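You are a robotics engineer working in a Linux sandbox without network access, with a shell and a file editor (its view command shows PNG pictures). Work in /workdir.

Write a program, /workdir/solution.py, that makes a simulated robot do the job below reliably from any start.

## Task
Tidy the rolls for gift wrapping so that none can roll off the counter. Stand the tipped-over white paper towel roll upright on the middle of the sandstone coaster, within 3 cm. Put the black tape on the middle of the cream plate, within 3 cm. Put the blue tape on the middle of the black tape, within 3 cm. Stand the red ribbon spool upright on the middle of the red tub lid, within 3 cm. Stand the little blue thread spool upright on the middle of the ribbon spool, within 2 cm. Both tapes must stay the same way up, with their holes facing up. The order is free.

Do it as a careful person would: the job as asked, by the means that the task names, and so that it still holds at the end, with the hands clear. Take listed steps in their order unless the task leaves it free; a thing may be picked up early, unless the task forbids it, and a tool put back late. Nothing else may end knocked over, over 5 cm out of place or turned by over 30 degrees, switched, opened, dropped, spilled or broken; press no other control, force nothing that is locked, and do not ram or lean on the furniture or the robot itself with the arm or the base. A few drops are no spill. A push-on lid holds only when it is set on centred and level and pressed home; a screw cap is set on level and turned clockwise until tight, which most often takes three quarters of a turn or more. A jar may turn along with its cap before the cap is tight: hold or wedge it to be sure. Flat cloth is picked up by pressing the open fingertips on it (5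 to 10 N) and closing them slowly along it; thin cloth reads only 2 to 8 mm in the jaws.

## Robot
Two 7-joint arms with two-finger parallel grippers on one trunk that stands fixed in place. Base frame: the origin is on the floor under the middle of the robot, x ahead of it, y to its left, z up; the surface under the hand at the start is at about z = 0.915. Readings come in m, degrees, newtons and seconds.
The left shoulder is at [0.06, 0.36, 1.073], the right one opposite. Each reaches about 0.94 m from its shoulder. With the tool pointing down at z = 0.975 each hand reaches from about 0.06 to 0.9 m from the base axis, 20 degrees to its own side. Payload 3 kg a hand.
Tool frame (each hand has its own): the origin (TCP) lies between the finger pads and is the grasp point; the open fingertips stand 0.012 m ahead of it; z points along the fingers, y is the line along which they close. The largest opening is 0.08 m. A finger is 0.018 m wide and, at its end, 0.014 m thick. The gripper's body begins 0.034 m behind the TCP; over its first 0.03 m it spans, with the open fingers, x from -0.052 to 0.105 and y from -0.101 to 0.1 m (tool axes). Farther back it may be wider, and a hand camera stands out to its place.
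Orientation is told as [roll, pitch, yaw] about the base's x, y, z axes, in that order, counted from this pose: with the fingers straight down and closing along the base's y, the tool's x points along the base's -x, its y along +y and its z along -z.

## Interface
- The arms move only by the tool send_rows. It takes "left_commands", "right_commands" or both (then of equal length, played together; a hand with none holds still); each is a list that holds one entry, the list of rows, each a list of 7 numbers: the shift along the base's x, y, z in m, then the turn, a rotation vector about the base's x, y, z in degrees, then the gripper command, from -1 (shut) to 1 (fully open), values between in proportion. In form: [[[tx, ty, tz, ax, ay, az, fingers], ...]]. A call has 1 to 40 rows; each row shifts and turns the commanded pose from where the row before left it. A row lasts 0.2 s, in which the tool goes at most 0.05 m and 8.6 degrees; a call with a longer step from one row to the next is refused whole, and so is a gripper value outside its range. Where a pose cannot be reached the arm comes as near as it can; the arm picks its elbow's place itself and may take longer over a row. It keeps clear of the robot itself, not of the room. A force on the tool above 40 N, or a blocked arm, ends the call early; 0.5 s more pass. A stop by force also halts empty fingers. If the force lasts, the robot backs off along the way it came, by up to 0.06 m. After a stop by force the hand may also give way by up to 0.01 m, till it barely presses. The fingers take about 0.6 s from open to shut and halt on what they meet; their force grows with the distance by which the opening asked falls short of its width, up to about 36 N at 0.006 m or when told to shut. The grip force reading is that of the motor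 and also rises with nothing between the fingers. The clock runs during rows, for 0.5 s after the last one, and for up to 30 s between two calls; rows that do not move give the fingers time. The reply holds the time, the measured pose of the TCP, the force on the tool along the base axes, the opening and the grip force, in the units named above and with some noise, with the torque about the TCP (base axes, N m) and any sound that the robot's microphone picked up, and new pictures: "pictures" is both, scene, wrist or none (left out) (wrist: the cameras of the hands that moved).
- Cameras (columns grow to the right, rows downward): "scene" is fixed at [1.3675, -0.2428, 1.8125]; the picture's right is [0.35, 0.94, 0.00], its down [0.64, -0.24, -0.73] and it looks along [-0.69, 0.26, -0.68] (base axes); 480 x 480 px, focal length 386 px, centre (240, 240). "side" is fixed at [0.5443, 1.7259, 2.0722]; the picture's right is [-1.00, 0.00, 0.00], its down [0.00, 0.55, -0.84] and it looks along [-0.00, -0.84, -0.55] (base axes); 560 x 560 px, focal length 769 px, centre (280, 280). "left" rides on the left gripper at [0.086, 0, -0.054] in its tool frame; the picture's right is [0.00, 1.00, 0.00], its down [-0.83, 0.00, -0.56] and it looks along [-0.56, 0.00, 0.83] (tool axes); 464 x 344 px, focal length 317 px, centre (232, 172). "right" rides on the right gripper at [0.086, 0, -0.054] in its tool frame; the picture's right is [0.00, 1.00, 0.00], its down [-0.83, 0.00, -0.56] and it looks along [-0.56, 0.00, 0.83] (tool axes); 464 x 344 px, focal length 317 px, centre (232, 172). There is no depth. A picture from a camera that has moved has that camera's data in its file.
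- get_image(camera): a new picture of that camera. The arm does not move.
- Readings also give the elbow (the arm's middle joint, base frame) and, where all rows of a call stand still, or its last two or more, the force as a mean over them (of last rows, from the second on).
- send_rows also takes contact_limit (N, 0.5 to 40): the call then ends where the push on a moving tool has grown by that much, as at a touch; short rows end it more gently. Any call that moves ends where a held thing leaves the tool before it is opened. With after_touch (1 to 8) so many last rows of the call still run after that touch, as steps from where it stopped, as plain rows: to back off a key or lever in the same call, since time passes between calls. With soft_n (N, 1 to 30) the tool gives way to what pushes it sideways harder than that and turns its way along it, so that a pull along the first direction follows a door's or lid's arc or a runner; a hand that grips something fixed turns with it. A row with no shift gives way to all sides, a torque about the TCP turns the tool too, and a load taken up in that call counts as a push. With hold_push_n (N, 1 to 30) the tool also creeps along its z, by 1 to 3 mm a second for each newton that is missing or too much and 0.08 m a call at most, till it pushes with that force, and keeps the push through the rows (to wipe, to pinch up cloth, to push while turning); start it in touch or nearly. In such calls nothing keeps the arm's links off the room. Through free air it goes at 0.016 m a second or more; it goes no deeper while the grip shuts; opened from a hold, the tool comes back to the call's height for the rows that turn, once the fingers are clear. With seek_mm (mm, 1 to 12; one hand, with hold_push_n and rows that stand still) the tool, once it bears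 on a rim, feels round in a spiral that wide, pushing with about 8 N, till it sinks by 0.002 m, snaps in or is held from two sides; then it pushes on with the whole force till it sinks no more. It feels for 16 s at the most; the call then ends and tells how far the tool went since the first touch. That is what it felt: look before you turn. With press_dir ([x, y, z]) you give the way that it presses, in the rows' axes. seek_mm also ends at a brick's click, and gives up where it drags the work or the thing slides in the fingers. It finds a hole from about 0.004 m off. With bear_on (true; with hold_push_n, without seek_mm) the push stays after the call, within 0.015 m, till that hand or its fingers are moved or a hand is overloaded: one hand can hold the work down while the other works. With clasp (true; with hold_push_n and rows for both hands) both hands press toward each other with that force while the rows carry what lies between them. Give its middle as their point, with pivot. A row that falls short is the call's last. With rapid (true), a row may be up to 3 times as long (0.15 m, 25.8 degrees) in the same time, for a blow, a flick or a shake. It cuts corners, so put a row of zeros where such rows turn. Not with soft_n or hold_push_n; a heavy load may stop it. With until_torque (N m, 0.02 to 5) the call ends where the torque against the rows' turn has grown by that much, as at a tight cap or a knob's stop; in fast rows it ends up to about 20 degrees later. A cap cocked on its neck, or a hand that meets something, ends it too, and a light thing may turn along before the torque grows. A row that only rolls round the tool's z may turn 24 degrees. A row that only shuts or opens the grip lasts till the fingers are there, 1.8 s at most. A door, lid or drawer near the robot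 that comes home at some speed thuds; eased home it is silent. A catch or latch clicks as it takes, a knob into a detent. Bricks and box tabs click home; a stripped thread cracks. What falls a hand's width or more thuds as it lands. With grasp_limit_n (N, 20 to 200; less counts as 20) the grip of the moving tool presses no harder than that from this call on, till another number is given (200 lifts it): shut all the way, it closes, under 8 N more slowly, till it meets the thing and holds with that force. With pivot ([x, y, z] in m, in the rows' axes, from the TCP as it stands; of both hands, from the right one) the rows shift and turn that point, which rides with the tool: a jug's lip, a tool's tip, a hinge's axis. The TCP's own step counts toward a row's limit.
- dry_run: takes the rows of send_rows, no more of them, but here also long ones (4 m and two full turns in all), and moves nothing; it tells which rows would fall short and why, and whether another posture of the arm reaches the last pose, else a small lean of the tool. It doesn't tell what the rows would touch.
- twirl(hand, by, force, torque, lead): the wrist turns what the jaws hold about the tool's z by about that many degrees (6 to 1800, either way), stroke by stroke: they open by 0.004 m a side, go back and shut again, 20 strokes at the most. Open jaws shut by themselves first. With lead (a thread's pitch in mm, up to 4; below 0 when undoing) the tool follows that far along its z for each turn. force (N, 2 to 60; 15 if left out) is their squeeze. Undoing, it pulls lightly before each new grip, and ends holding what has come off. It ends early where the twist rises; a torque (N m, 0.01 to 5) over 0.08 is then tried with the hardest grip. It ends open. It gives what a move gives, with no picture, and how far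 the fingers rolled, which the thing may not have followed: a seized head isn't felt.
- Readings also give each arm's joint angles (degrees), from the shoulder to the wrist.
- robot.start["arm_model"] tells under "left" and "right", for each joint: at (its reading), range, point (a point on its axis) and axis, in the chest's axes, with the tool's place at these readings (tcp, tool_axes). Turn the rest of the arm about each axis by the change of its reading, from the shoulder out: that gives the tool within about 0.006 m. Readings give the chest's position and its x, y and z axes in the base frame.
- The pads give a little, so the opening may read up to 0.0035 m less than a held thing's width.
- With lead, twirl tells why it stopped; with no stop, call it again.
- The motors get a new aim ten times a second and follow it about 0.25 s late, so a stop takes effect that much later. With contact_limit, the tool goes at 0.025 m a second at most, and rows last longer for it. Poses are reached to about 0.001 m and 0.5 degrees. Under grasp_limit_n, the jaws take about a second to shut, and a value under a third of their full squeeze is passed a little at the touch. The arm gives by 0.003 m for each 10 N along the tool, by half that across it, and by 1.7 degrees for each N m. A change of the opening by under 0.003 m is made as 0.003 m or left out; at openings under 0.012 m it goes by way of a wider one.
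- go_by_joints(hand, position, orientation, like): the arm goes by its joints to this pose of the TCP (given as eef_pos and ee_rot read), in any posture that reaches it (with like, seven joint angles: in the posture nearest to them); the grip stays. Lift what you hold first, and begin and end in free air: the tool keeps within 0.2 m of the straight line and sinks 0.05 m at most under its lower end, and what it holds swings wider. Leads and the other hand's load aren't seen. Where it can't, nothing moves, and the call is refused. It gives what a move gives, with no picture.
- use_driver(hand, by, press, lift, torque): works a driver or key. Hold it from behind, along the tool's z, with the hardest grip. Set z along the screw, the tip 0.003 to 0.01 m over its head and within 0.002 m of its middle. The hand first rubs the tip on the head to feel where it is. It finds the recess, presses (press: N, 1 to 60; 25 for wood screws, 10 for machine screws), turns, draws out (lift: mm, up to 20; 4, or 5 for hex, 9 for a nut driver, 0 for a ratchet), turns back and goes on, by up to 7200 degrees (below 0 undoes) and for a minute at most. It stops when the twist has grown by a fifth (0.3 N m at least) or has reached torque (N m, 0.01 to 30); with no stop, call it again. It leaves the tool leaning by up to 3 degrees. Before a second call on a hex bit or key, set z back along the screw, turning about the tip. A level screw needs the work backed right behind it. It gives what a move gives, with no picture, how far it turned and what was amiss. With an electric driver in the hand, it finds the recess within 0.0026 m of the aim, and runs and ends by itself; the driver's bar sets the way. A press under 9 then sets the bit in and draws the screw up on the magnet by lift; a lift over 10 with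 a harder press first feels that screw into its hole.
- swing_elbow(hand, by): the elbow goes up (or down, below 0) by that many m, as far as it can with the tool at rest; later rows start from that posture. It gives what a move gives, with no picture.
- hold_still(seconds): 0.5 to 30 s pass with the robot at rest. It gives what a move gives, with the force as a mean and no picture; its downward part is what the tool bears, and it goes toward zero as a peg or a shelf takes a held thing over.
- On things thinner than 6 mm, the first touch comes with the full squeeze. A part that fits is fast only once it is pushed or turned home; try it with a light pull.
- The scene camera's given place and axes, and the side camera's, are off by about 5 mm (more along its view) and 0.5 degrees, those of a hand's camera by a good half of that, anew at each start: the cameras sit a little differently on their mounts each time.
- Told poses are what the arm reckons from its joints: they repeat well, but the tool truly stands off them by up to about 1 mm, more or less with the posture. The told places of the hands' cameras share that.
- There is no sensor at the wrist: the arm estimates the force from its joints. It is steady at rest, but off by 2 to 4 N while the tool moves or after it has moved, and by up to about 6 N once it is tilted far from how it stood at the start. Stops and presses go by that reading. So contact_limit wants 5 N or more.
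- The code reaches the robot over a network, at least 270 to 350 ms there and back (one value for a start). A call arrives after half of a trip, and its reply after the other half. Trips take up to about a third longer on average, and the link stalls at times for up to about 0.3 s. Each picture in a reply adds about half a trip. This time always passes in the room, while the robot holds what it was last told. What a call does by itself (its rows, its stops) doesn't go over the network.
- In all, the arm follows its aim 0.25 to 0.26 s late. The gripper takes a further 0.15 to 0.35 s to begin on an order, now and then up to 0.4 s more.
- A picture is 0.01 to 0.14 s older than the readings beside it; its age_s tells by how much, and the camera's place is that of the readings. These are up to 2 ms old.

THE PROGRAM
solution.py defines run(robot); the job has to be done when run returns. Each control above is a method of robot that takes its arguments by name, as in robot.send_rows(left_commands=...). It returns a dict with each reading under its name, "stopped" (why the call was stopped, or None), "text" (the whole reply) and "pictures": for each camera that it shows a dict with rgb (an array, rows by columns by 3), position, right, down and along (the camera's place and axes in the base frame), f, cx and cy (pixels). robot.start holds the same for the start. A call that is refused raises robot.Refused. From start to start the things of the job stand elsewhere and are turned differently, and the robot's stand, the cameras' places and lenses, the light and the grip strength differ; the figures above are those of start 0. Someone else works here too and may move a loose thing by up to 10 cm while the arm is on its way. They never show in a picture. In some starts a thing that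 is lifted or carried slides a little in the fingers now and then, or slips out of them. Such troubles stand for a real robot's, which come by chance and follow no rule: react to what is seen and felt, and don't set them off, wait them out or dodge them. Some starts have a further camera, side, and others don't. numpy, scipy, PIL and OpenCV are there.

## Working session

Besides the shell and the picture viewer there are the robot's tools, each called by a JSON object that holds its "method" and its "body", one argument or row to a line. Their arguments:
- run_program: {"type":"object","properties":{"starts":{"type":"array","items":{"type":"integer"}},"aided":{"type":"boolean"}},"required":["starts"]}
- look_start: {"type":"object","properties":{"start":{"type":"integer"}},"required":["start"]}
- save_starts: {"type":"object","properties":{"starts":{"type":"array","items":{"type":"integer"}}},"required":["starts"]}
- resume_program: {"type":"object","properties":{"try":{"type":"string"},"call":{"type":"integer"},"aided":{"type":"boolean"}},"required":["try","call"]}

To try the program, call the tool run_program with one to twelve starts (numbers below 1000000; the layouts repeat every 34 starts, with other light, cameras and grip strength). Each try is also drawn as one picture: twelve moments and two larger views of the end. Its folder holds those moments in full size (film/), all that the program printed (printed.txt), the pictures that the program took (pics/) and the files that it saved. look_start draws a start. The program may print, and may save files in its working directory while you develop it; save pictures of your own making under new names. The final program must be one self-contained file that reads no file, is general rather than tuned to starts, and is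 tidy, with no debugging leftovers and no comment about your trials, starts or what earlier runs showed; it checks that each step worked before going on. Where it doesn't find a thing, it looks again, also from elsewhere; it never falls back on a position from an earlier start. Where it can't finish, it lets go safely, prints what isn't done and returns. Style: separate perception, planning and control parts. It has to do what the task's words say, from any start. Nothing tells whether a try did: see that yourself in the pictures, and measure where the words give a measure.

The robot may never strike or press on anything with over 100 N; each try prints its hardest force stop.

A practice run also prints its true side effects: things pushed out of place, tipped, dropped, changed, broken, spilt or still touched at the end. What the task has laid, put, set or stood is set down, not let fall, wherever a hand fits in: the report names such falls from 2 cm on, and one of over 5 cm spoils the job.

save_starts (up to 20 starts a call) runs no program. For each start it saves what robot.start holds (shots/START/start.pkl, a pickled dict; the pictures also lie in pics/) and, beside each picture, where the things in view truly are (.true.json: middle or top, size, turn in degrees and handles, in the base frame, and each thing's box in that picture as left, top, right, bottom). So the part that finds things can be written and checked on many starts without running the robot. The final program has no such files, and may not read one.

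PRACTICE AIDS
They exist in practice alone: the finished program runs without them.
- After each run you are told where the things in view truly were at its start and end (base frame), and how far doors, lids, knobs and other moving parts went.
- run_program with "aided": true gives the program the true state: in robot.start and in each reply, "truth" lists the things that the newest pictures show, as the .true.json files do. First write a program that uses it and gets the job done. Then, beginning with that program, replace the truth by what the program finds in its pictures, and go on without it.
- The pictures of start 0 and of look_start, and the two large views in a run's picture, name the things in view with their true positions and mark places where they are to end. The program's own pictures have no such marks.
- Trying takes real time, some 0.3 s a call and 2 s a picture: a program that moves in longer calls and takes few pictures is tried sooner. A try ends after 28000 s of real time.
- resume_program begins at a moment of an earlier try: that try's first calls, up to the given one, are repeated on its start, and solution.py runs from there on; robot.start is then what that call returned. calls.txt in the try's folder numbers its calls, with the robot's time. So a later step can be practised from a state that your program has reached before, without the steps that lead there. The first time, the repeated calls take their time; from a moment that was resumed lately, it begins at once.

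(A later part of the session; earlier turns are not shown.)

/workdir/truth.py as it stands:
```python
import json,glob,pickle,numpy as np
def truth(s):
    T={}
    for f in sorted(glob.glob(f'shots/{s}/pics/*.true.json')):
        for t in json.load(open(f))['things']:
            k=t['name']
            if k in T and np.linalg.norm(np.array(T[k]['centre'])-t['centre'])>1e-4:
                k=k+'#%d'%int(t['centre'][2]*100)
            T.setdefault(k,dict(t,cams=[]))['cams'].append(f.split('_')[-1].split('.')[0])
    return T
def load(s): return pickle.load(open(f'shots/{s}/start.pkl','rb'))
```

View /tmp/m_scene0.png

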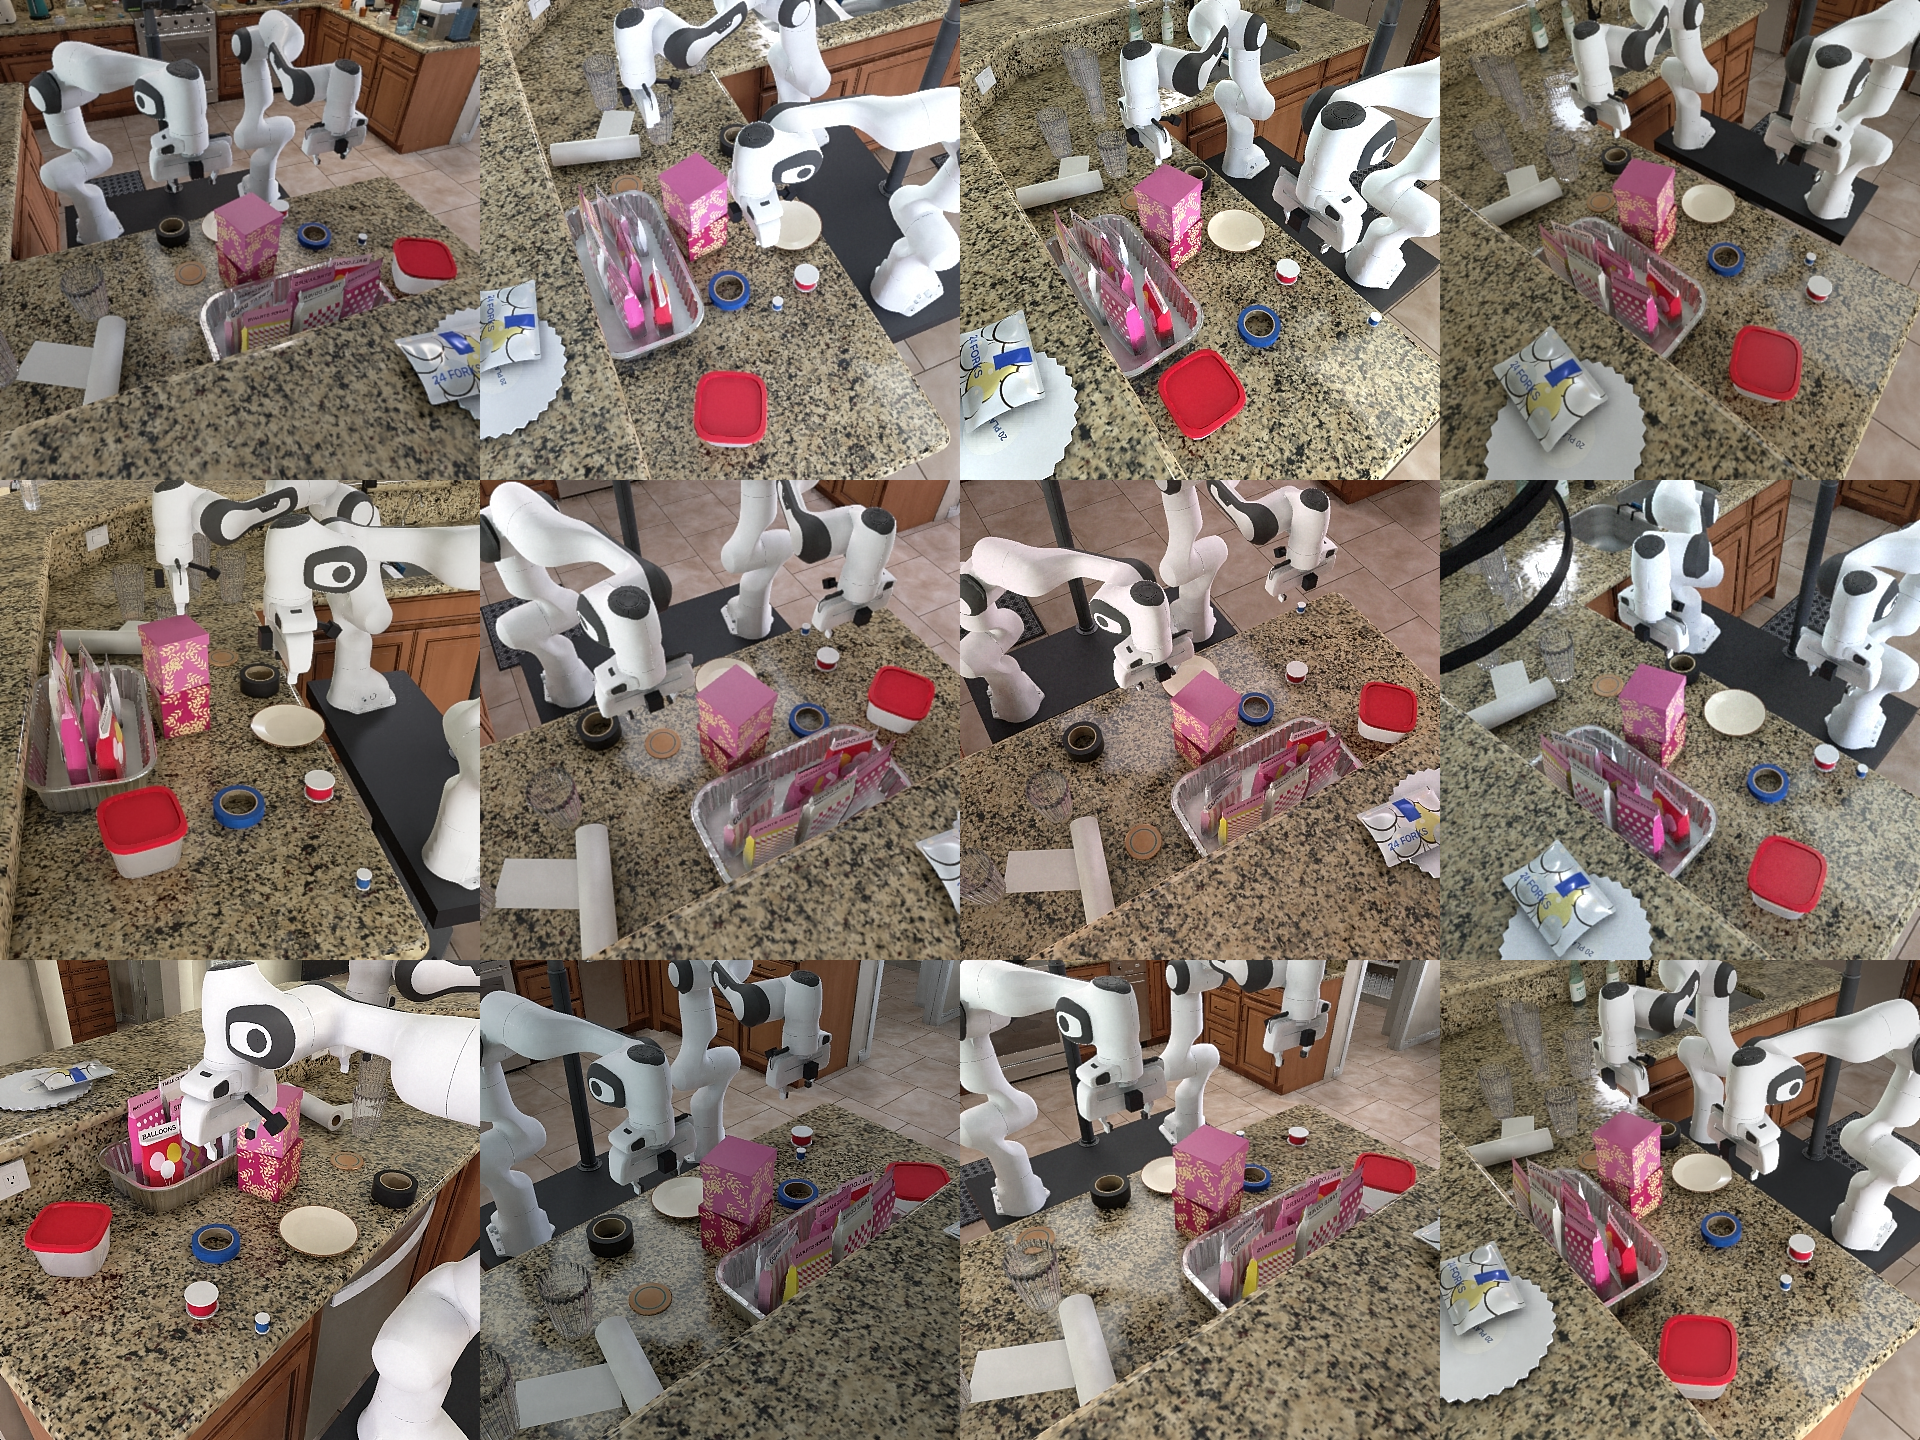

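View /tmp/m_side0.png

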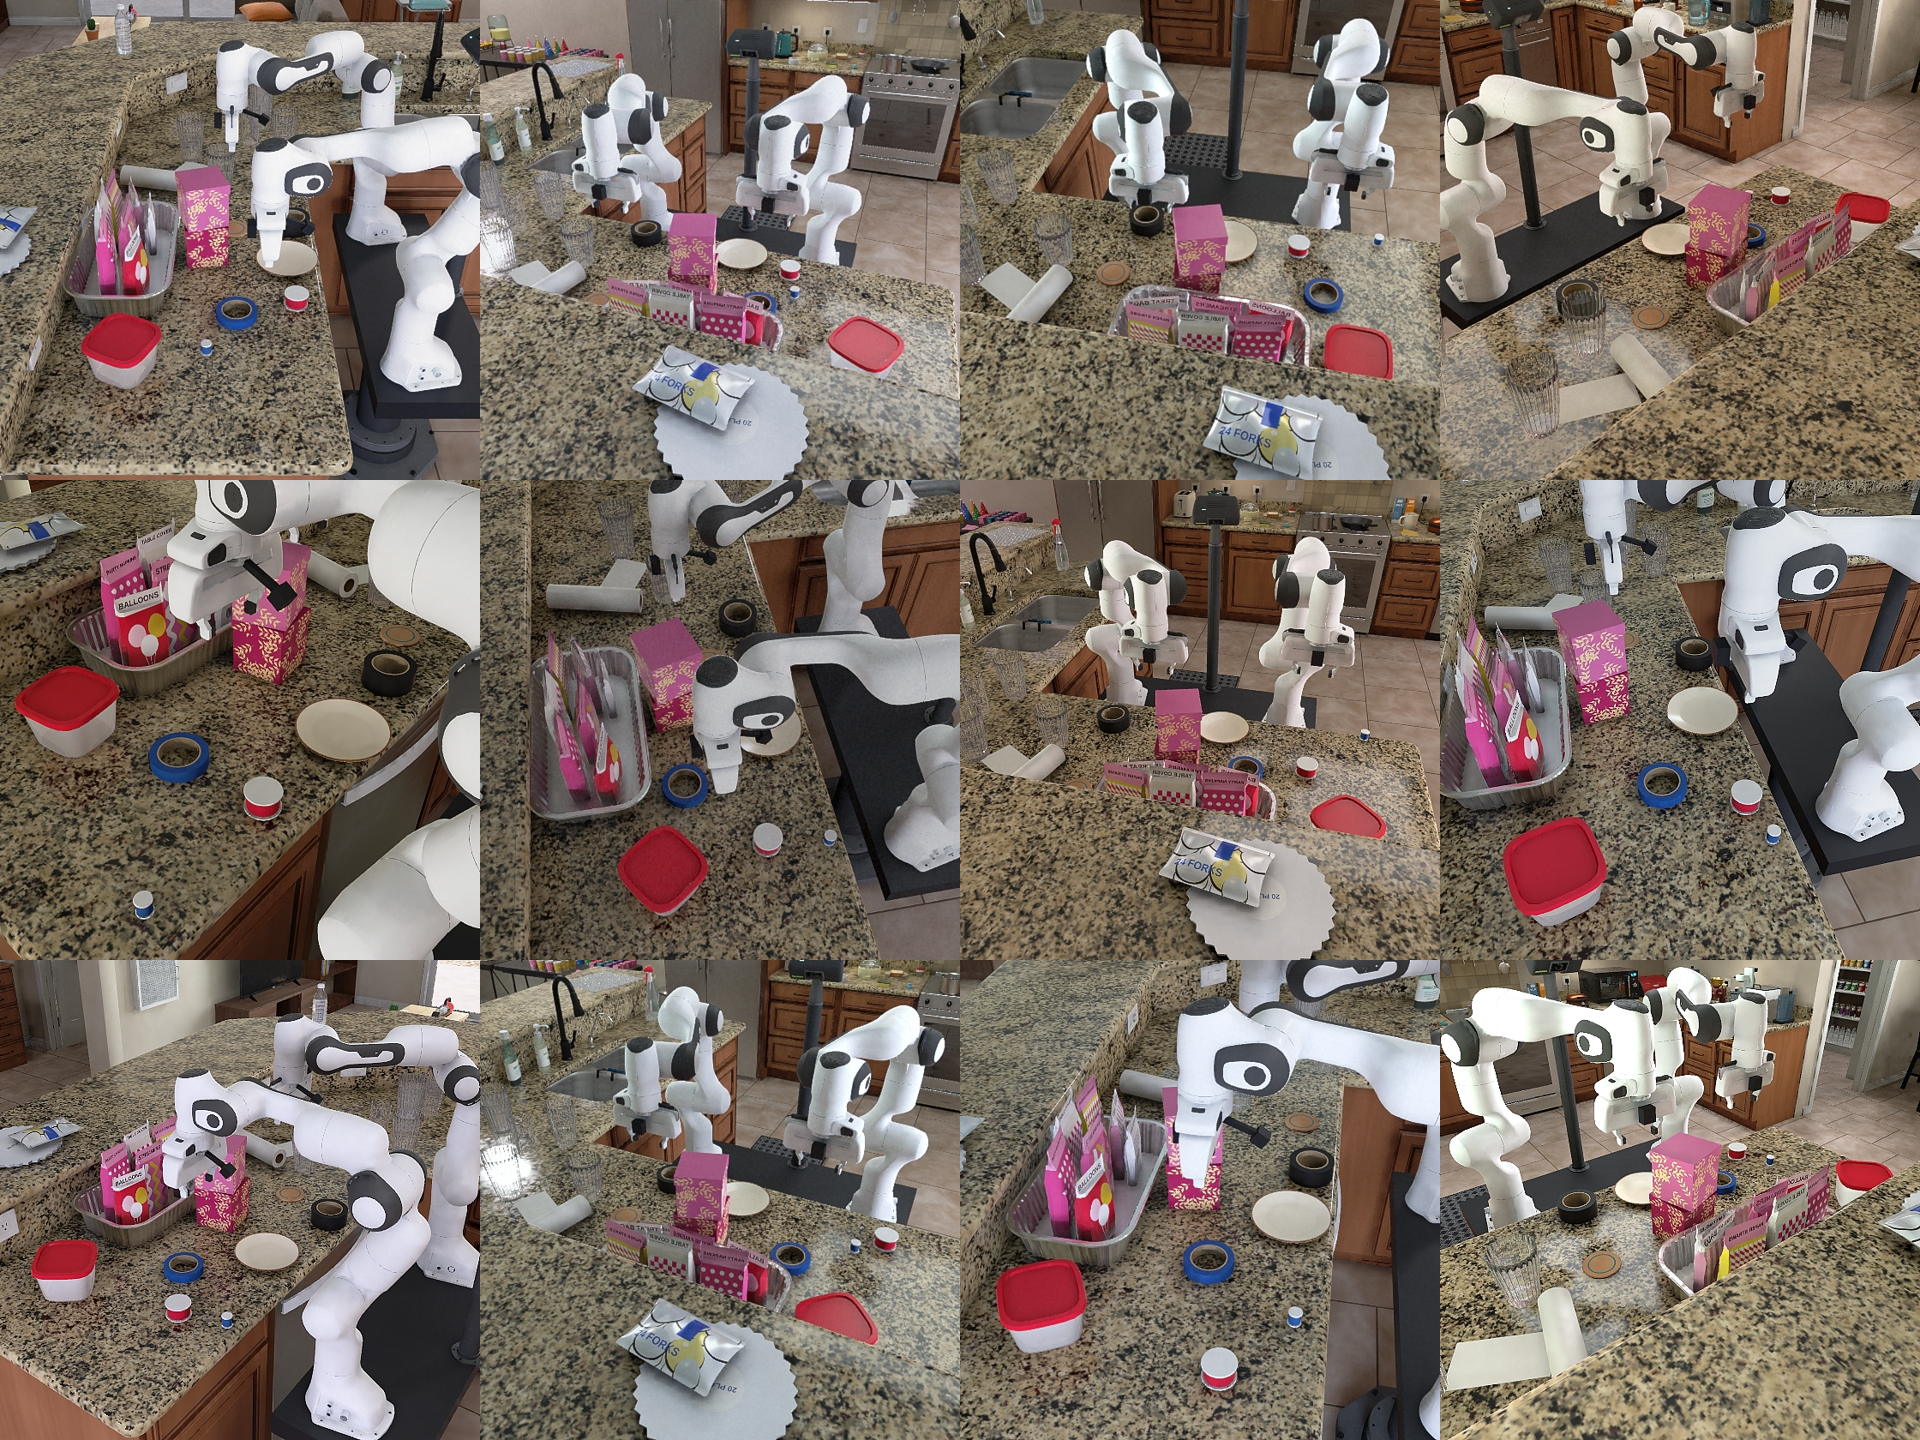

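```bash
cd /workdir; cat > viz.py <<'E'
import numpy as np,cv2
from truth import *
def proj(p,P):
    d=np.asarray(P,float)-p['position']
    z=d@p['along']
    return np.stack([p['cx']+p['f']*(d@p['right'])/z,p['cy']+p['f']*(d@p['down'])/z],-1)
def ortho(p,z,x0,x1,y0,y1,res=0.002):
    xs=np.arange(x1,x0,-res); ys=np.arange(y1,y0,-res)
    X,Y=np.meshgrid(xs,ys,indexing='ij')
    uv=proj(p,np.stack([X,Y,np.full_like(X,z)],-1)).astype(np.float32)
    return cv2.remap(p['rgb'],uv[...,0]-.5,uv[...,1]-.5,cv2.INTER_LINEAR)
def save(n,im): cv2.imwrite(n,im[...,::-1])
def tile(ims,nc):
    h=max(i.shape[0] for i in ims);w=max(i.shape[1] for i in ims)
    W=np.zeros((h*((len(ims)+nc-1)//nc),w*nc,3),np.uint8)
    for k,i in enumerate(ims): W[k//nc*h:k//nc*h+i.shape[0],k%nc*w:k%nc*w+i.shape[1]]=i
    return W
E
python3 -c "
from viz import *
ims=[]
for s in range(40):
  d=load(s);T=truth(s);r=np.array(T['paper towel roll']['centre'])
  for c in ['scene','side']:
    p=d['pictures'][c]
    uv=proj(p,r+[-0.05,-0.1,0]); dist=np.linalg.norm(r-p['position'])
    h=int(p['f']*0.35/dist)
    if h>125:
      M=np.array([[240/h,0,240-uv[0]*240/h],[0,240/h,240-uv[1]*240/h]])
      im=cv2.warpAffine(p['rgb'],M,(480,480),flags=cv2.INTER_CUBIC)
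      cv2.putText(im,f'{s}{c}',(5,20),0,0.7,(255,255,0),2)
      ims.append(im)
print(len(ims))
save('/tmp/a.png',tile(ims[:12],4));save('/tmp/b.png',tile(ims[12:24],4))
"
```

```text
40
```

View /tmp/a.png

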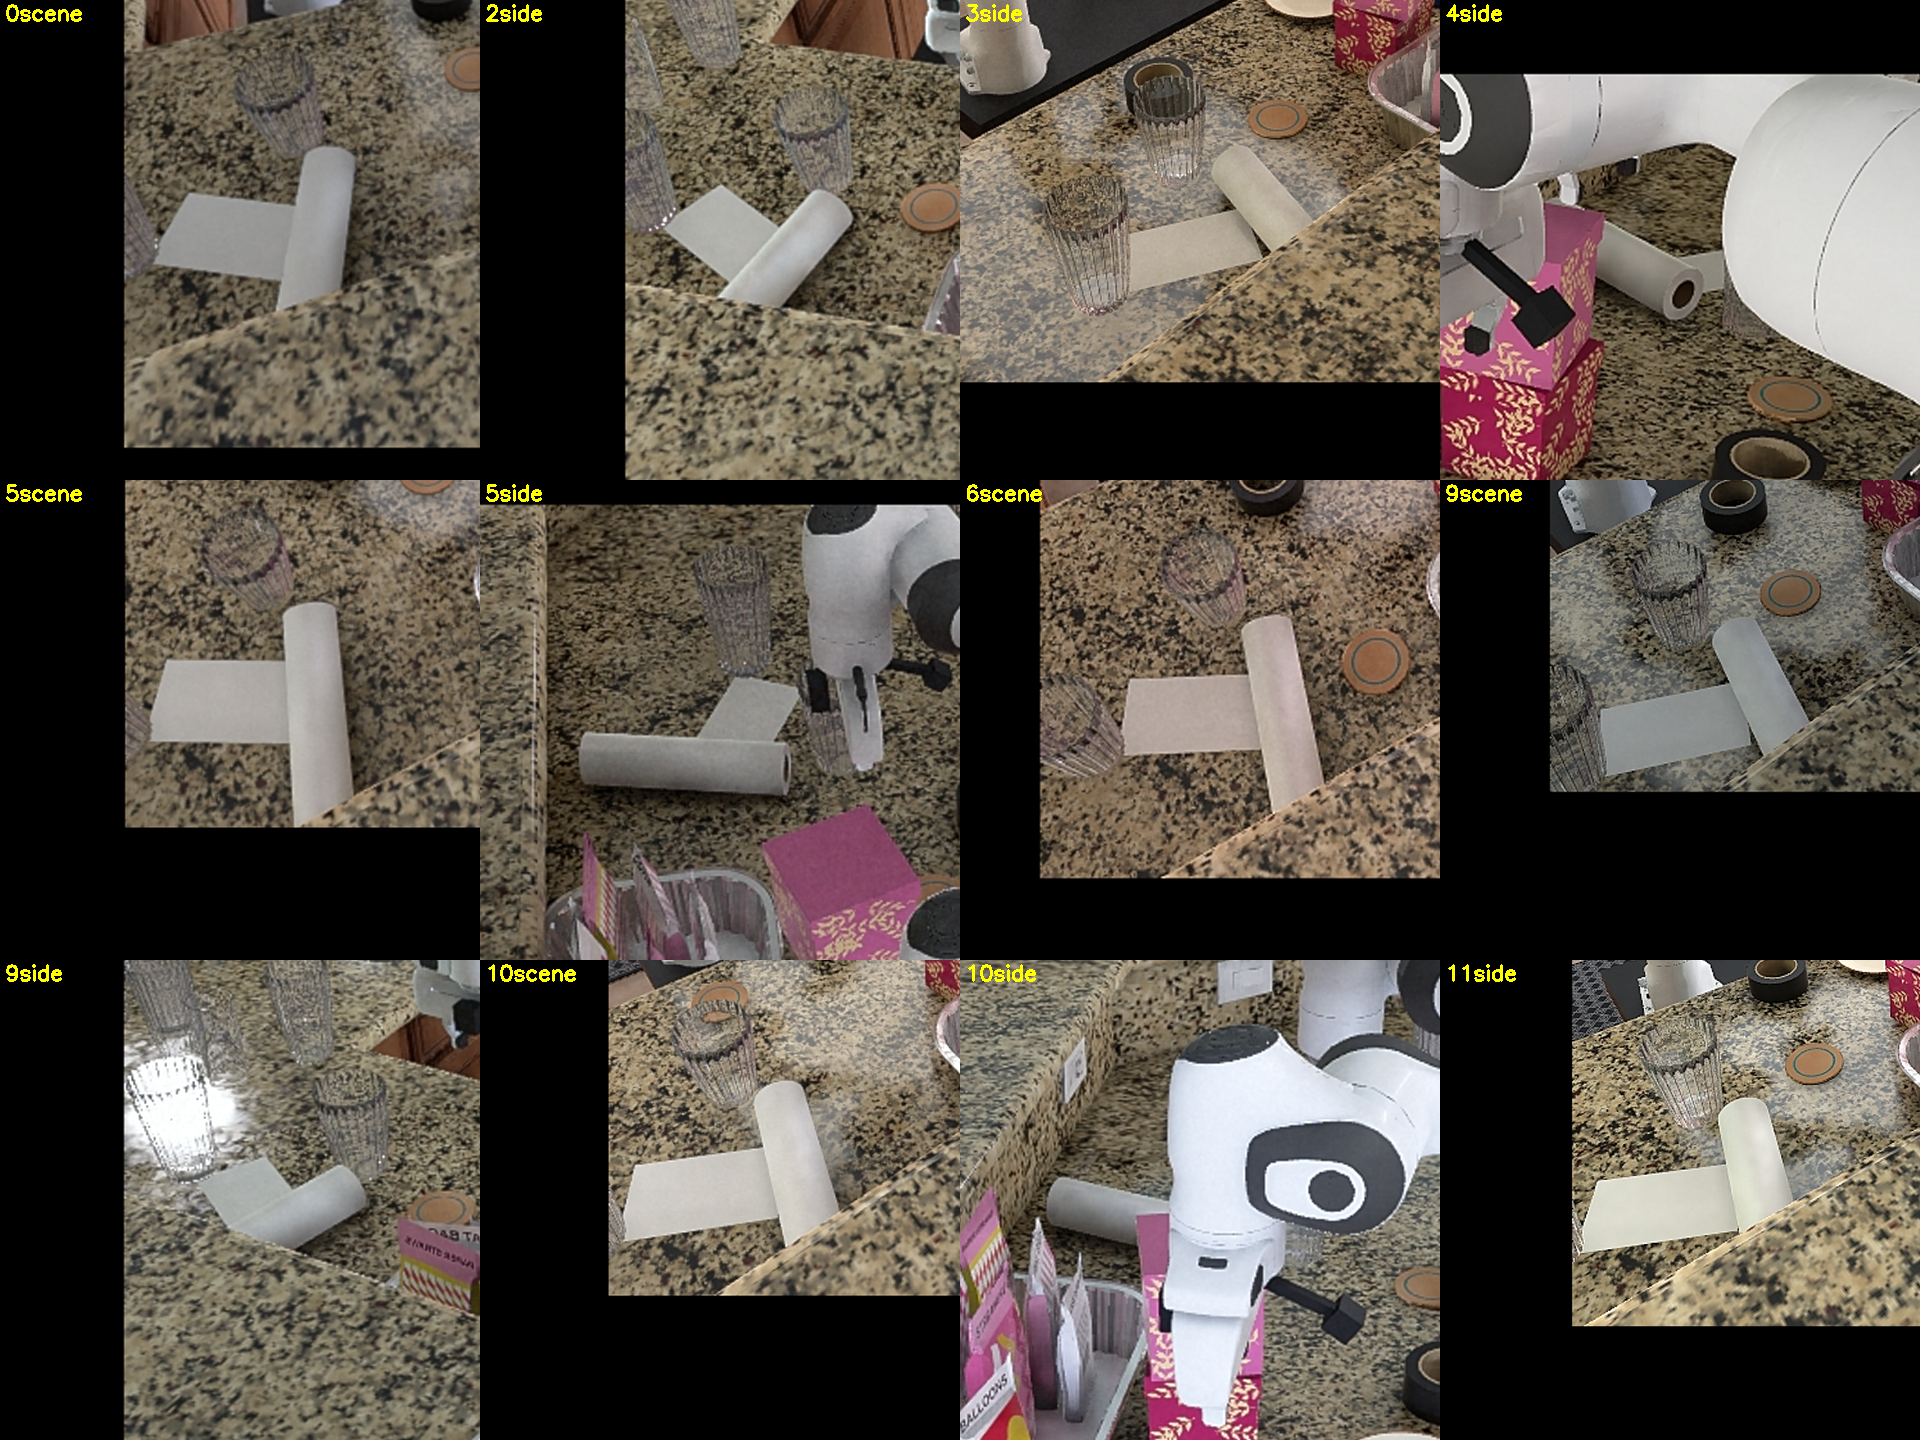

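```bash
cd /workdir; python3 -c "
from viz import *
for z,name in [(0.915,'a'),(1.07,'b')]:
  st=[]
  for s in range(40):
    d=load(s);T=truth(s);r=np.array(T['paper towel roll']['centre']);o=r[:2]-[0.819,-0.378]
    for c in ['scene','side']:
      im=ortho(d['pictures'][c],z,0.1+o[0],1.3+o[0],-1.0+o[1],0.9+o[1],0.00125)[:960,:1520]
      st.append(im)
  st=np.array(st)
  out=np.zeros(st.shape[1:],np.uint8)
  for i in range(0,960,40):
    a=st[:,i:i+40].astype(np.float32); a[a.sum(-1)==0]=np.nan
    out[i:i+40]=np.nan_to_num(np.nanmedian(a,0))
  for x in np.arange(0.1,1.3,0.1):
    v=int((1.3-x)/0.00125); cv2.line(out,(0,v),(1520,v),(0,255,255),1); cv2.putText(out,'%.1f'%x,(0,v),0,0.5,(255,255,0),1)
  for y in np.arange(-1,0.9,0.1):
    u=int((0.9-y)/0.00125); cv2.line(out,(u,0),(u,960),(0,255,255),1); cv2.putText(out,'%.1f'%y,(u,15),0,0.5,(255,255,0),1)
  save(f'/tmp/{name}.png',out)
" 2>/dev/null
```

```text
(no output)
```

View /tmp/a.png

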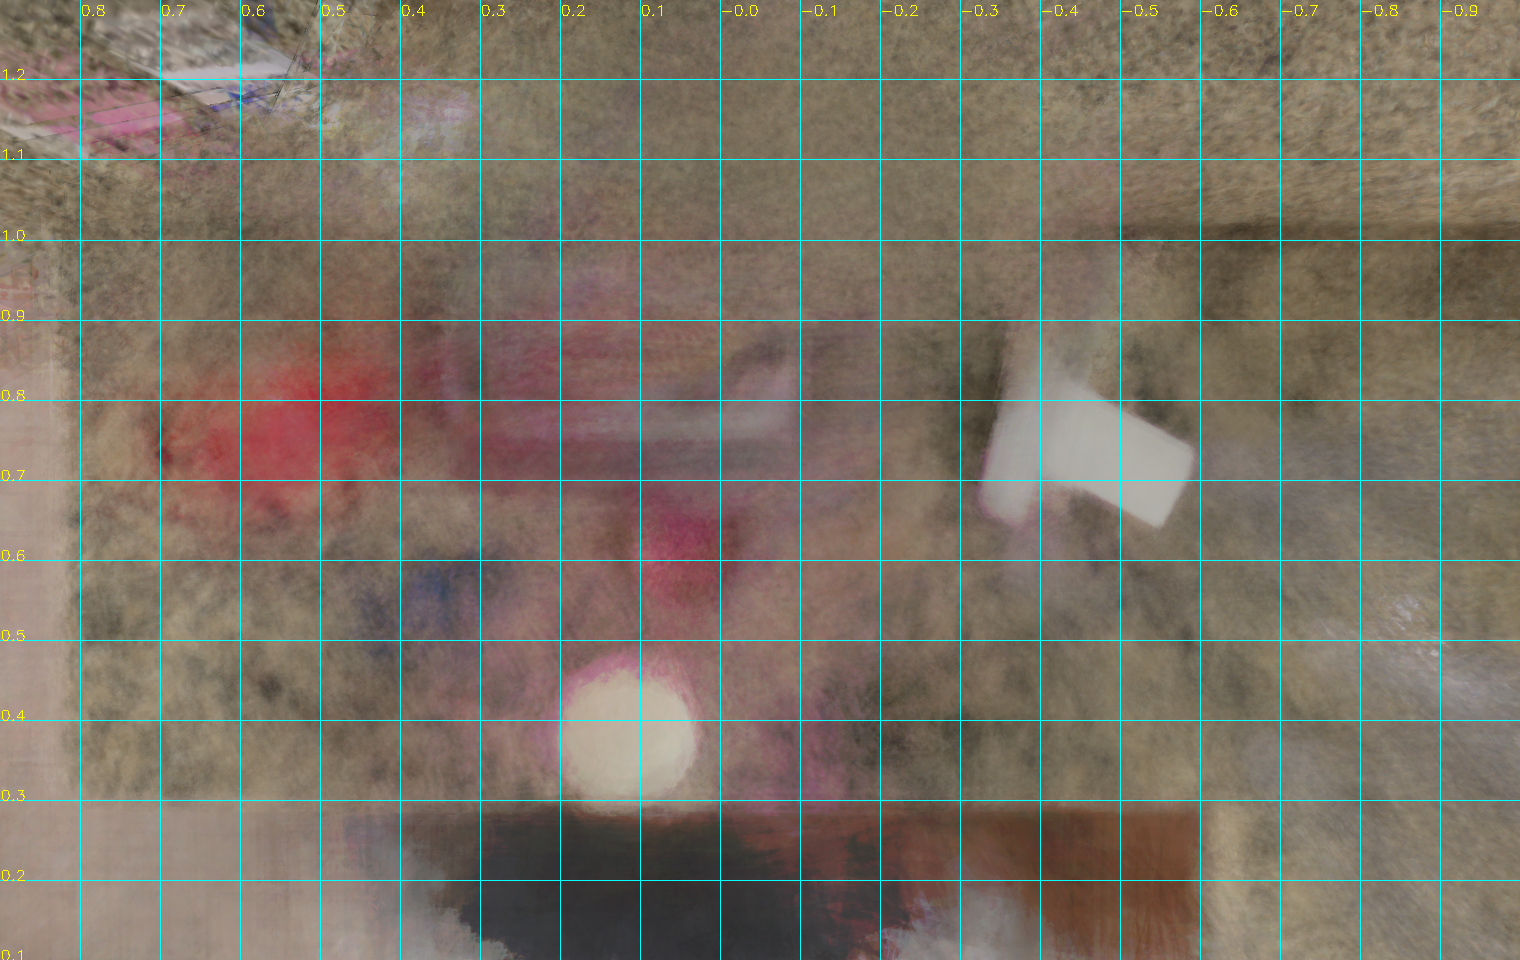

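View /tmp/b.png

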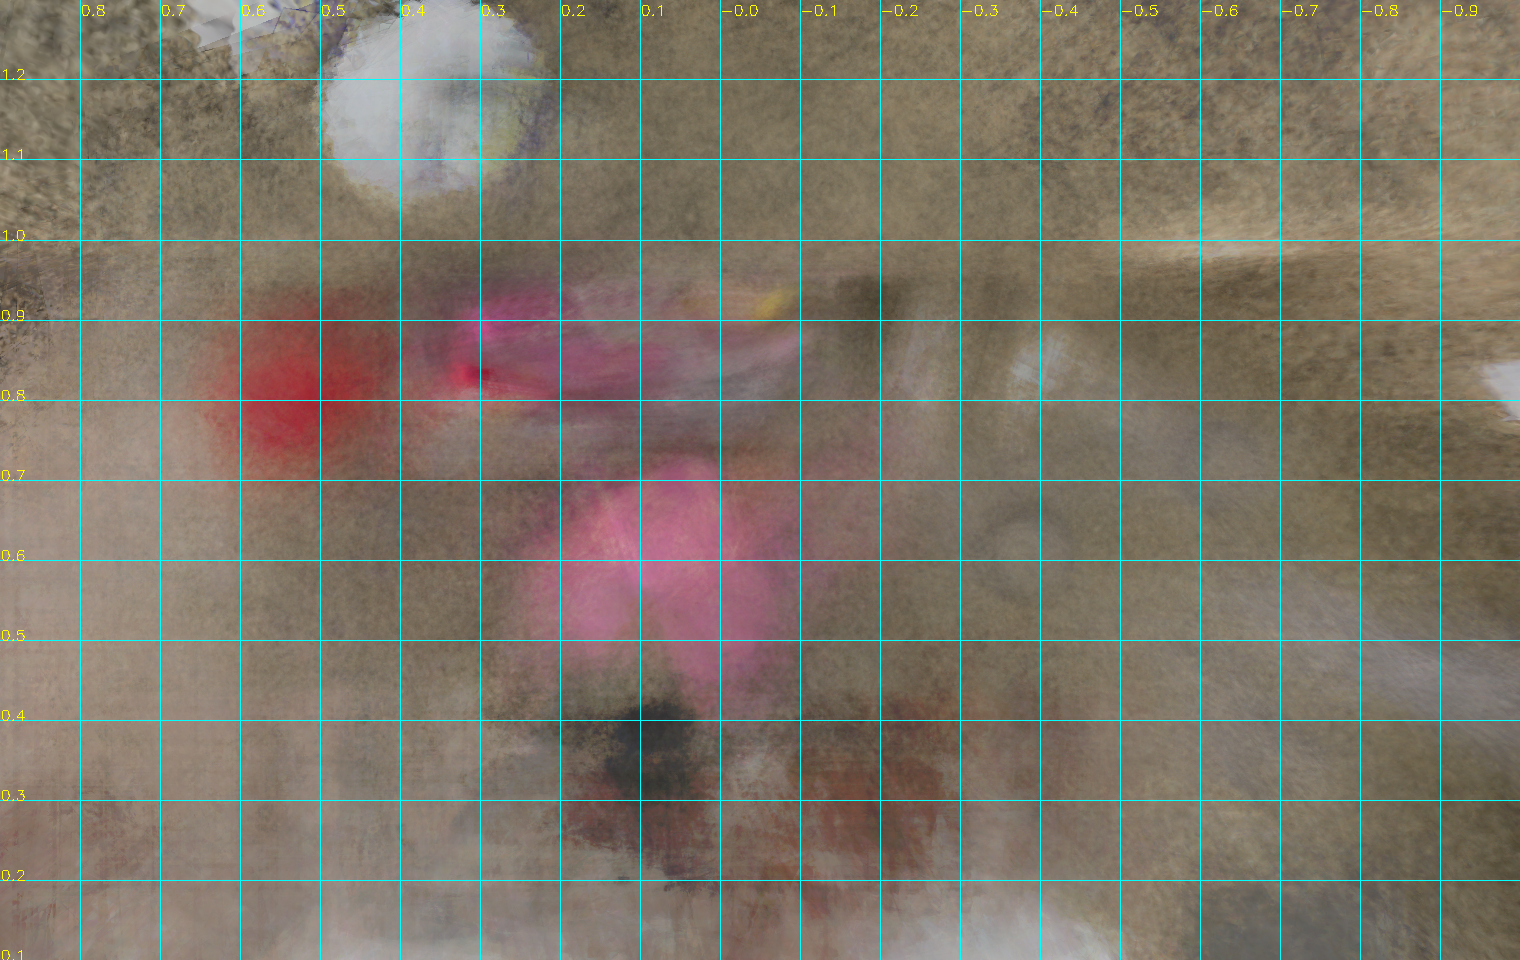

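```bash
cd /workdir; python3 -c "
from viz import *
ims=[];L=[]
for s in range(40):
  d=load(s)
  for c in ['scene','side']:
   for h in ['left','right']:
    p=d['pictures'][c]; r=np.array(d[h+'_eef_pos'])+[0,0,0.1]
    uv=proj(p,r); dist=(r-p['position'])@p['along']
    hh=p['f']*0.17/dist
    v=(r-p['position']);v/=np.linalg.norm(v)
    if hh<uv[0]<p['cx']*2-hh and hh<uv[1]<p['cy']*2-hh: L.append((hh,s,c,h,uv,v,p))
L.sort(key=lambda t:-t[0]*(1.2+t[5][2]))
sel=L[:8]+[l for l in L if abs(l[5][0])>abs(l[5][1])][:4]
for hh,s,c,h,uv,v,p in sel:
      M=np.array([[240/hh,0,240-uv[0]*240/hh],[0,240/hh,240-uv[1]*240/hh]])
      im=cv2.warpAffine(p['rgb'],M,(480,480),flags=cv2.INTER_CUBIC)
      cv2.putText(im,f'{s}{c} {h} {np.round(v,1)}',(5,20),0,0.6,(255,255,0),2)
      ims.append(im)
save('/tmp/a.png',tile(ims[:12],4))
"
```

```text
(no output)
```

View /tmp/a.png

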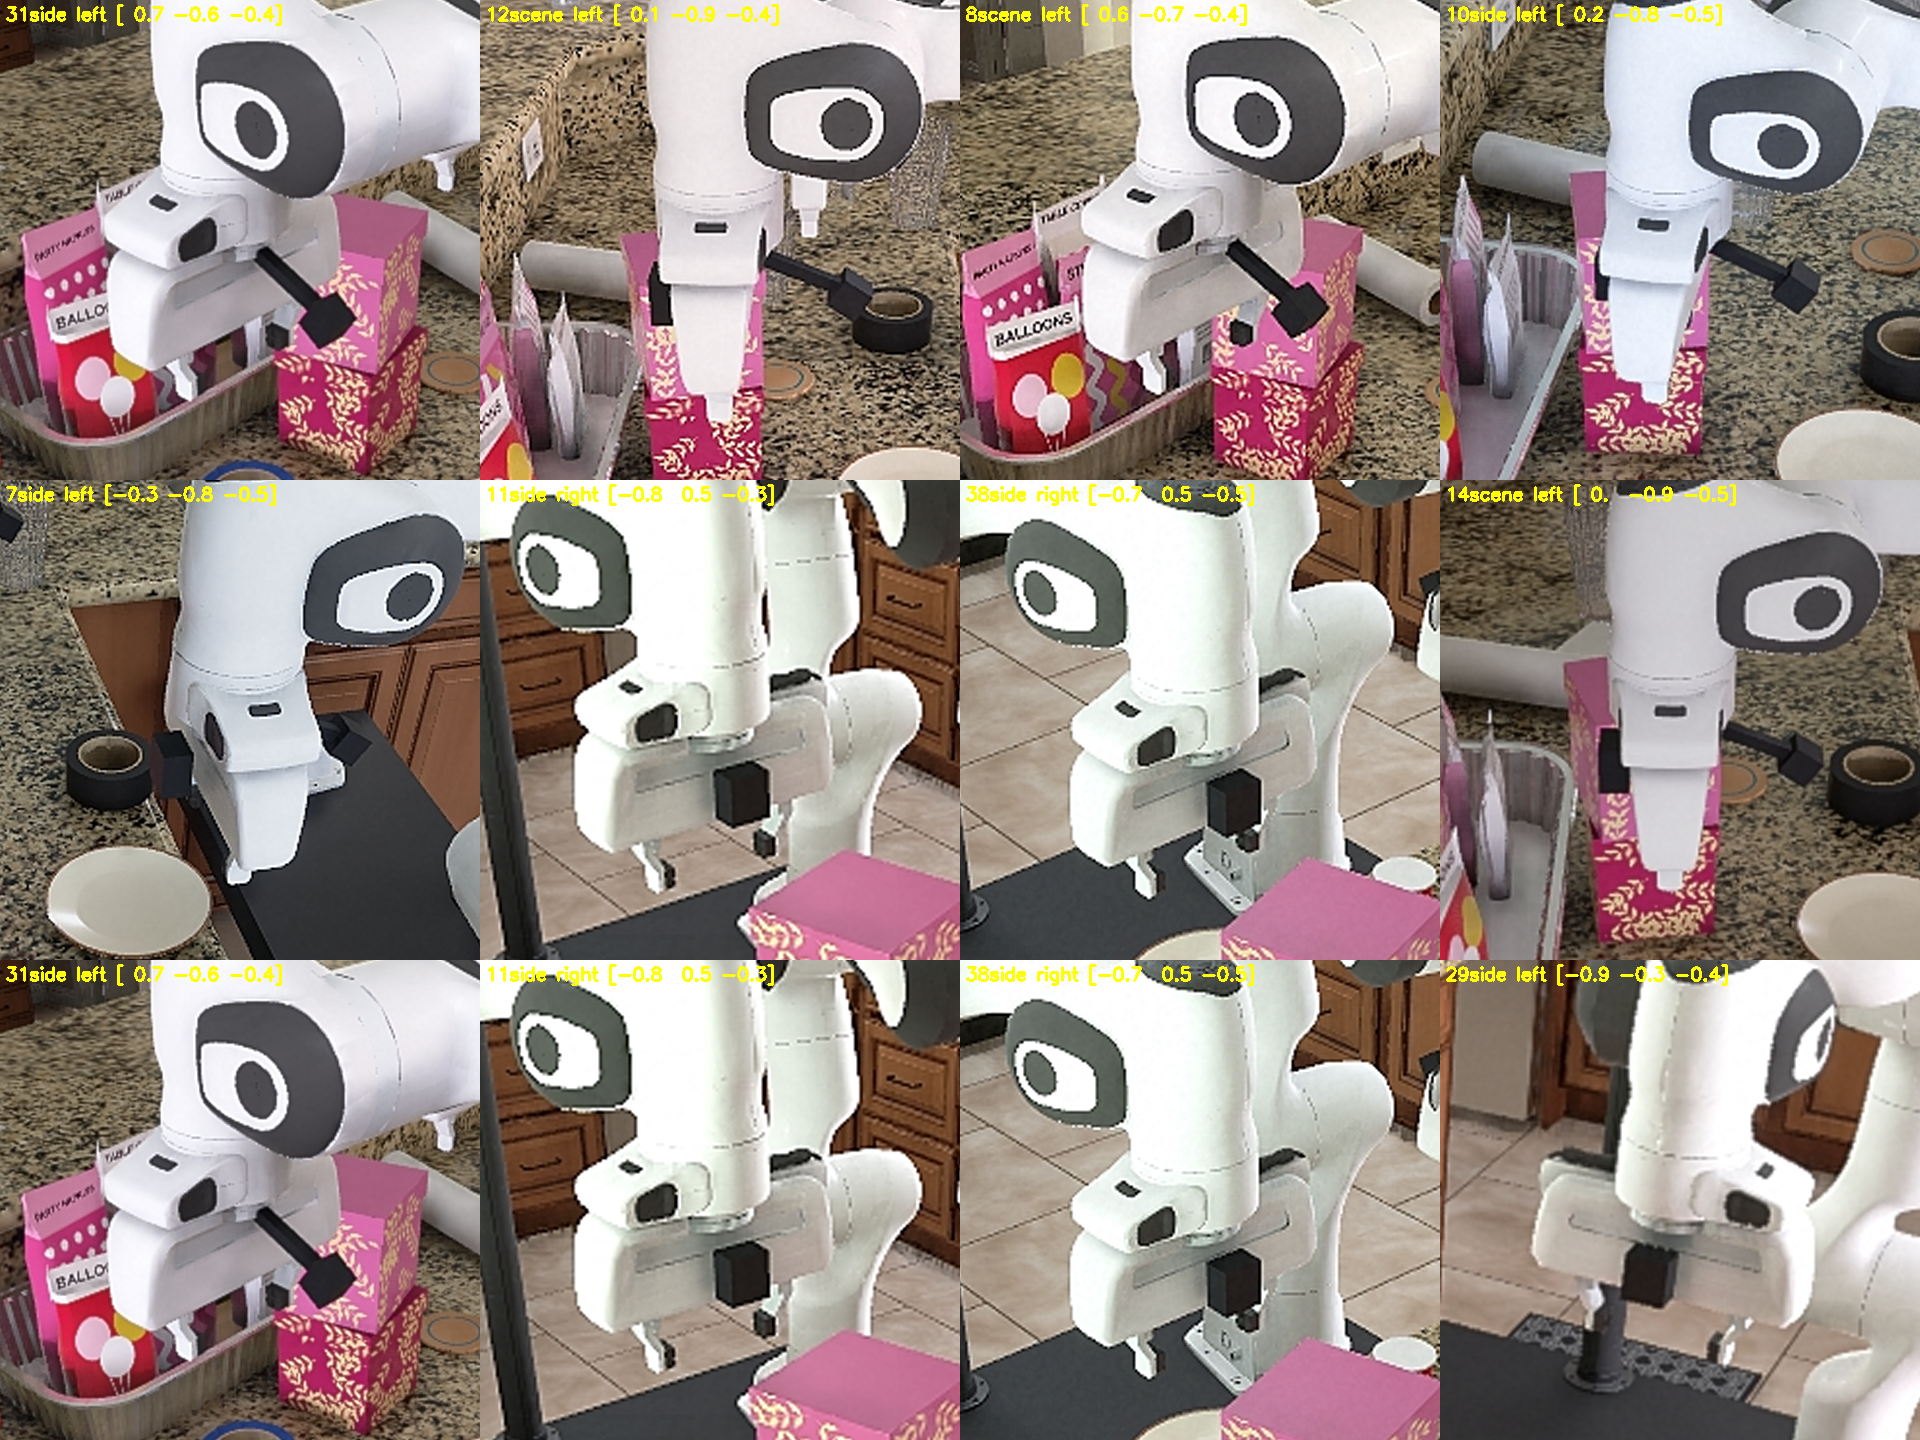

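```bash
cd /workdir; cat > base.py <<'E'
import numpy as np, pickle
from scipy.spatial.transform import Rotation as Rot
DOWN=np.diag([-1.,1.,-1.])
def rot_of(rpy): return Rot.from_euler('xyz',rpy,degrees=True).as_matrix()@DOWN
def rpy_of(R): return Rot.from_matrix(R@DOWN).as_euler('xyz',degrees=True)
def rz(a): return Rot.from_euler('z',a,degrees=True).as_matrix()
def ry(a): return Rot.from_euler('y',a,degrees=True).as_matrix()
def rx(a): return Rot.from_euler('x',a,degrees=True).as_matrix()
class X:
    def __init__(s,robot):
        s.r=robot; s.last=robot.start; s.g={'left':1,'right':1}; s.log=[('start',robot.start)]
    def pose(s,h): return np.array(s.last[h+'_eef_pos']),rot_of(s.last[h+'_ee_rot'])
    def note(s,tag,r):
        s.last=r; s.log.append((tag,r)); return r
    def rows(s,h,p,R,step=0.04,turn=7):
        p0,R0=s.pose(h); dp=np.array(p)-p0; w=Rot.from_matrix(R@R0.T).as_rotvec(degrees=True)
        n=int(max(1,np.ceil(np.linalg.norm(dp)/step),np.ceil(np.linalg.norm(w)/turn)))
        return [[*(dp/n),*(w/n),s.g[h]]]*n
    def move(s,h,p,R,tag='',step=0.04,turn=7,pics=None,**k):
        rows=s.rows(h,p,R,step,turn)
        for i in range(0,len(rows),40):
            kk=dict(k)
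            if pics and i+40>=len(rows): kk['pictures']=pics
            r=s.note(tag,s.r.send_rows(**{h+'_commands':[rows[i:i+40]]},**kk))
            if r['stopped']: break
        pp,RR=s.pose(h)
        print(tag,h,'t',r['time_s'],'err',np.round(pp-p,4),np.round(Rot.from_matrix(RR@R.T).as_rotvec(degrees=True),1),'q',r[h+'_joint angles'],'F',r[h+'_force'],'w',r[h+'_grip_width'],r[h+'_grasp_force'],r['stopped'])
        return r
    def grip(s,h,g,tag='grip',n=1,**k):
        s.g[h]=g
        r=s.note(tag,s.r.send_rows(**{h+'_commands':[[[0,0,0,0,0,0,g]]*n]},**k))
        print(tag,h,'t',r['time_s'],'F',r[h+'_force'],'w',r[h+'_grip_width'],r[h+'_grasp_force'],r['stopped'])
        return r
    def pic(s,c,tag=''):
        r=s.r.get_image(camera=c); s.log.append((tag,r)); return r
    def dump(s): pickle.dump(s.log,open('log.pkl','wb'))
E
cat base.py > solution.py; cat >> solution.py <<'E'
def run(robot):
    x=X(robot)
    try:
        x.move('right',[0.5,-0.2,1.35],DOWN,'a',pics='wrist')
        print(x.last['text']); print(x.last.keys())
        x.move('right',[0.45,-0.4,1.35],DOWN,'b',pics='wrist')
        x.move('right',[0.6,-0.4,1.3],DOWN,'c',pics='wrist')
        x.move('right',[0.72,-0.36,1.2],DOWN,'d',pics='wrist')
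        x.move('right',[0.6,-0.25,1.2],DOWN,'e',pics='wrist')
        x.move('right',[0.35,-0.2,1.35],ry(25)@DOWN,'f',pics='wrist')
        x.move('right',[0.35,-0.1,1.15],DOWN,'g',pics='wrist')
        x.move('left',[0.45,0.4,1.35],DOWN,'h',pics='wrist')
        x.move('left',[0.35,0.3,1.35],ry(25)@DOWN,'i',pics='wrist')
        x.move('left',[0.7,0.52,1.2],DOWN,'j',pics='wrist')
        x.move('left',[0.4,0.35,1.1],DOWN,'k',pics='wrist')
        x.move('left',[0.42,0.30,1.3],DOWN,'l',pics='wrist')
        # right camera looks along +y at the left hand
        Rl=rz(90)@ry(-55)@DOWN
        x.move('right',[0.42,-0.08,1.42],rz(90)@DOWN,'m')
        x.move('right',[0.42,-0.03,1.42],Rl,'n',pics='wrist')
        for yaw in (45,90,135,170):
            x.move('left',[0.42,0.30,1.3],rz(yaw)@DOWN,'o')
            r=x.pic('right','hand')
        print(r['text']); print(r.keys())
        r=robot.dry_run(right_commands=[[[0.9,0,0,0,0,0,1]]]); print(r)
    finally:
        x.dump()
E
```

```text
(no output)
```

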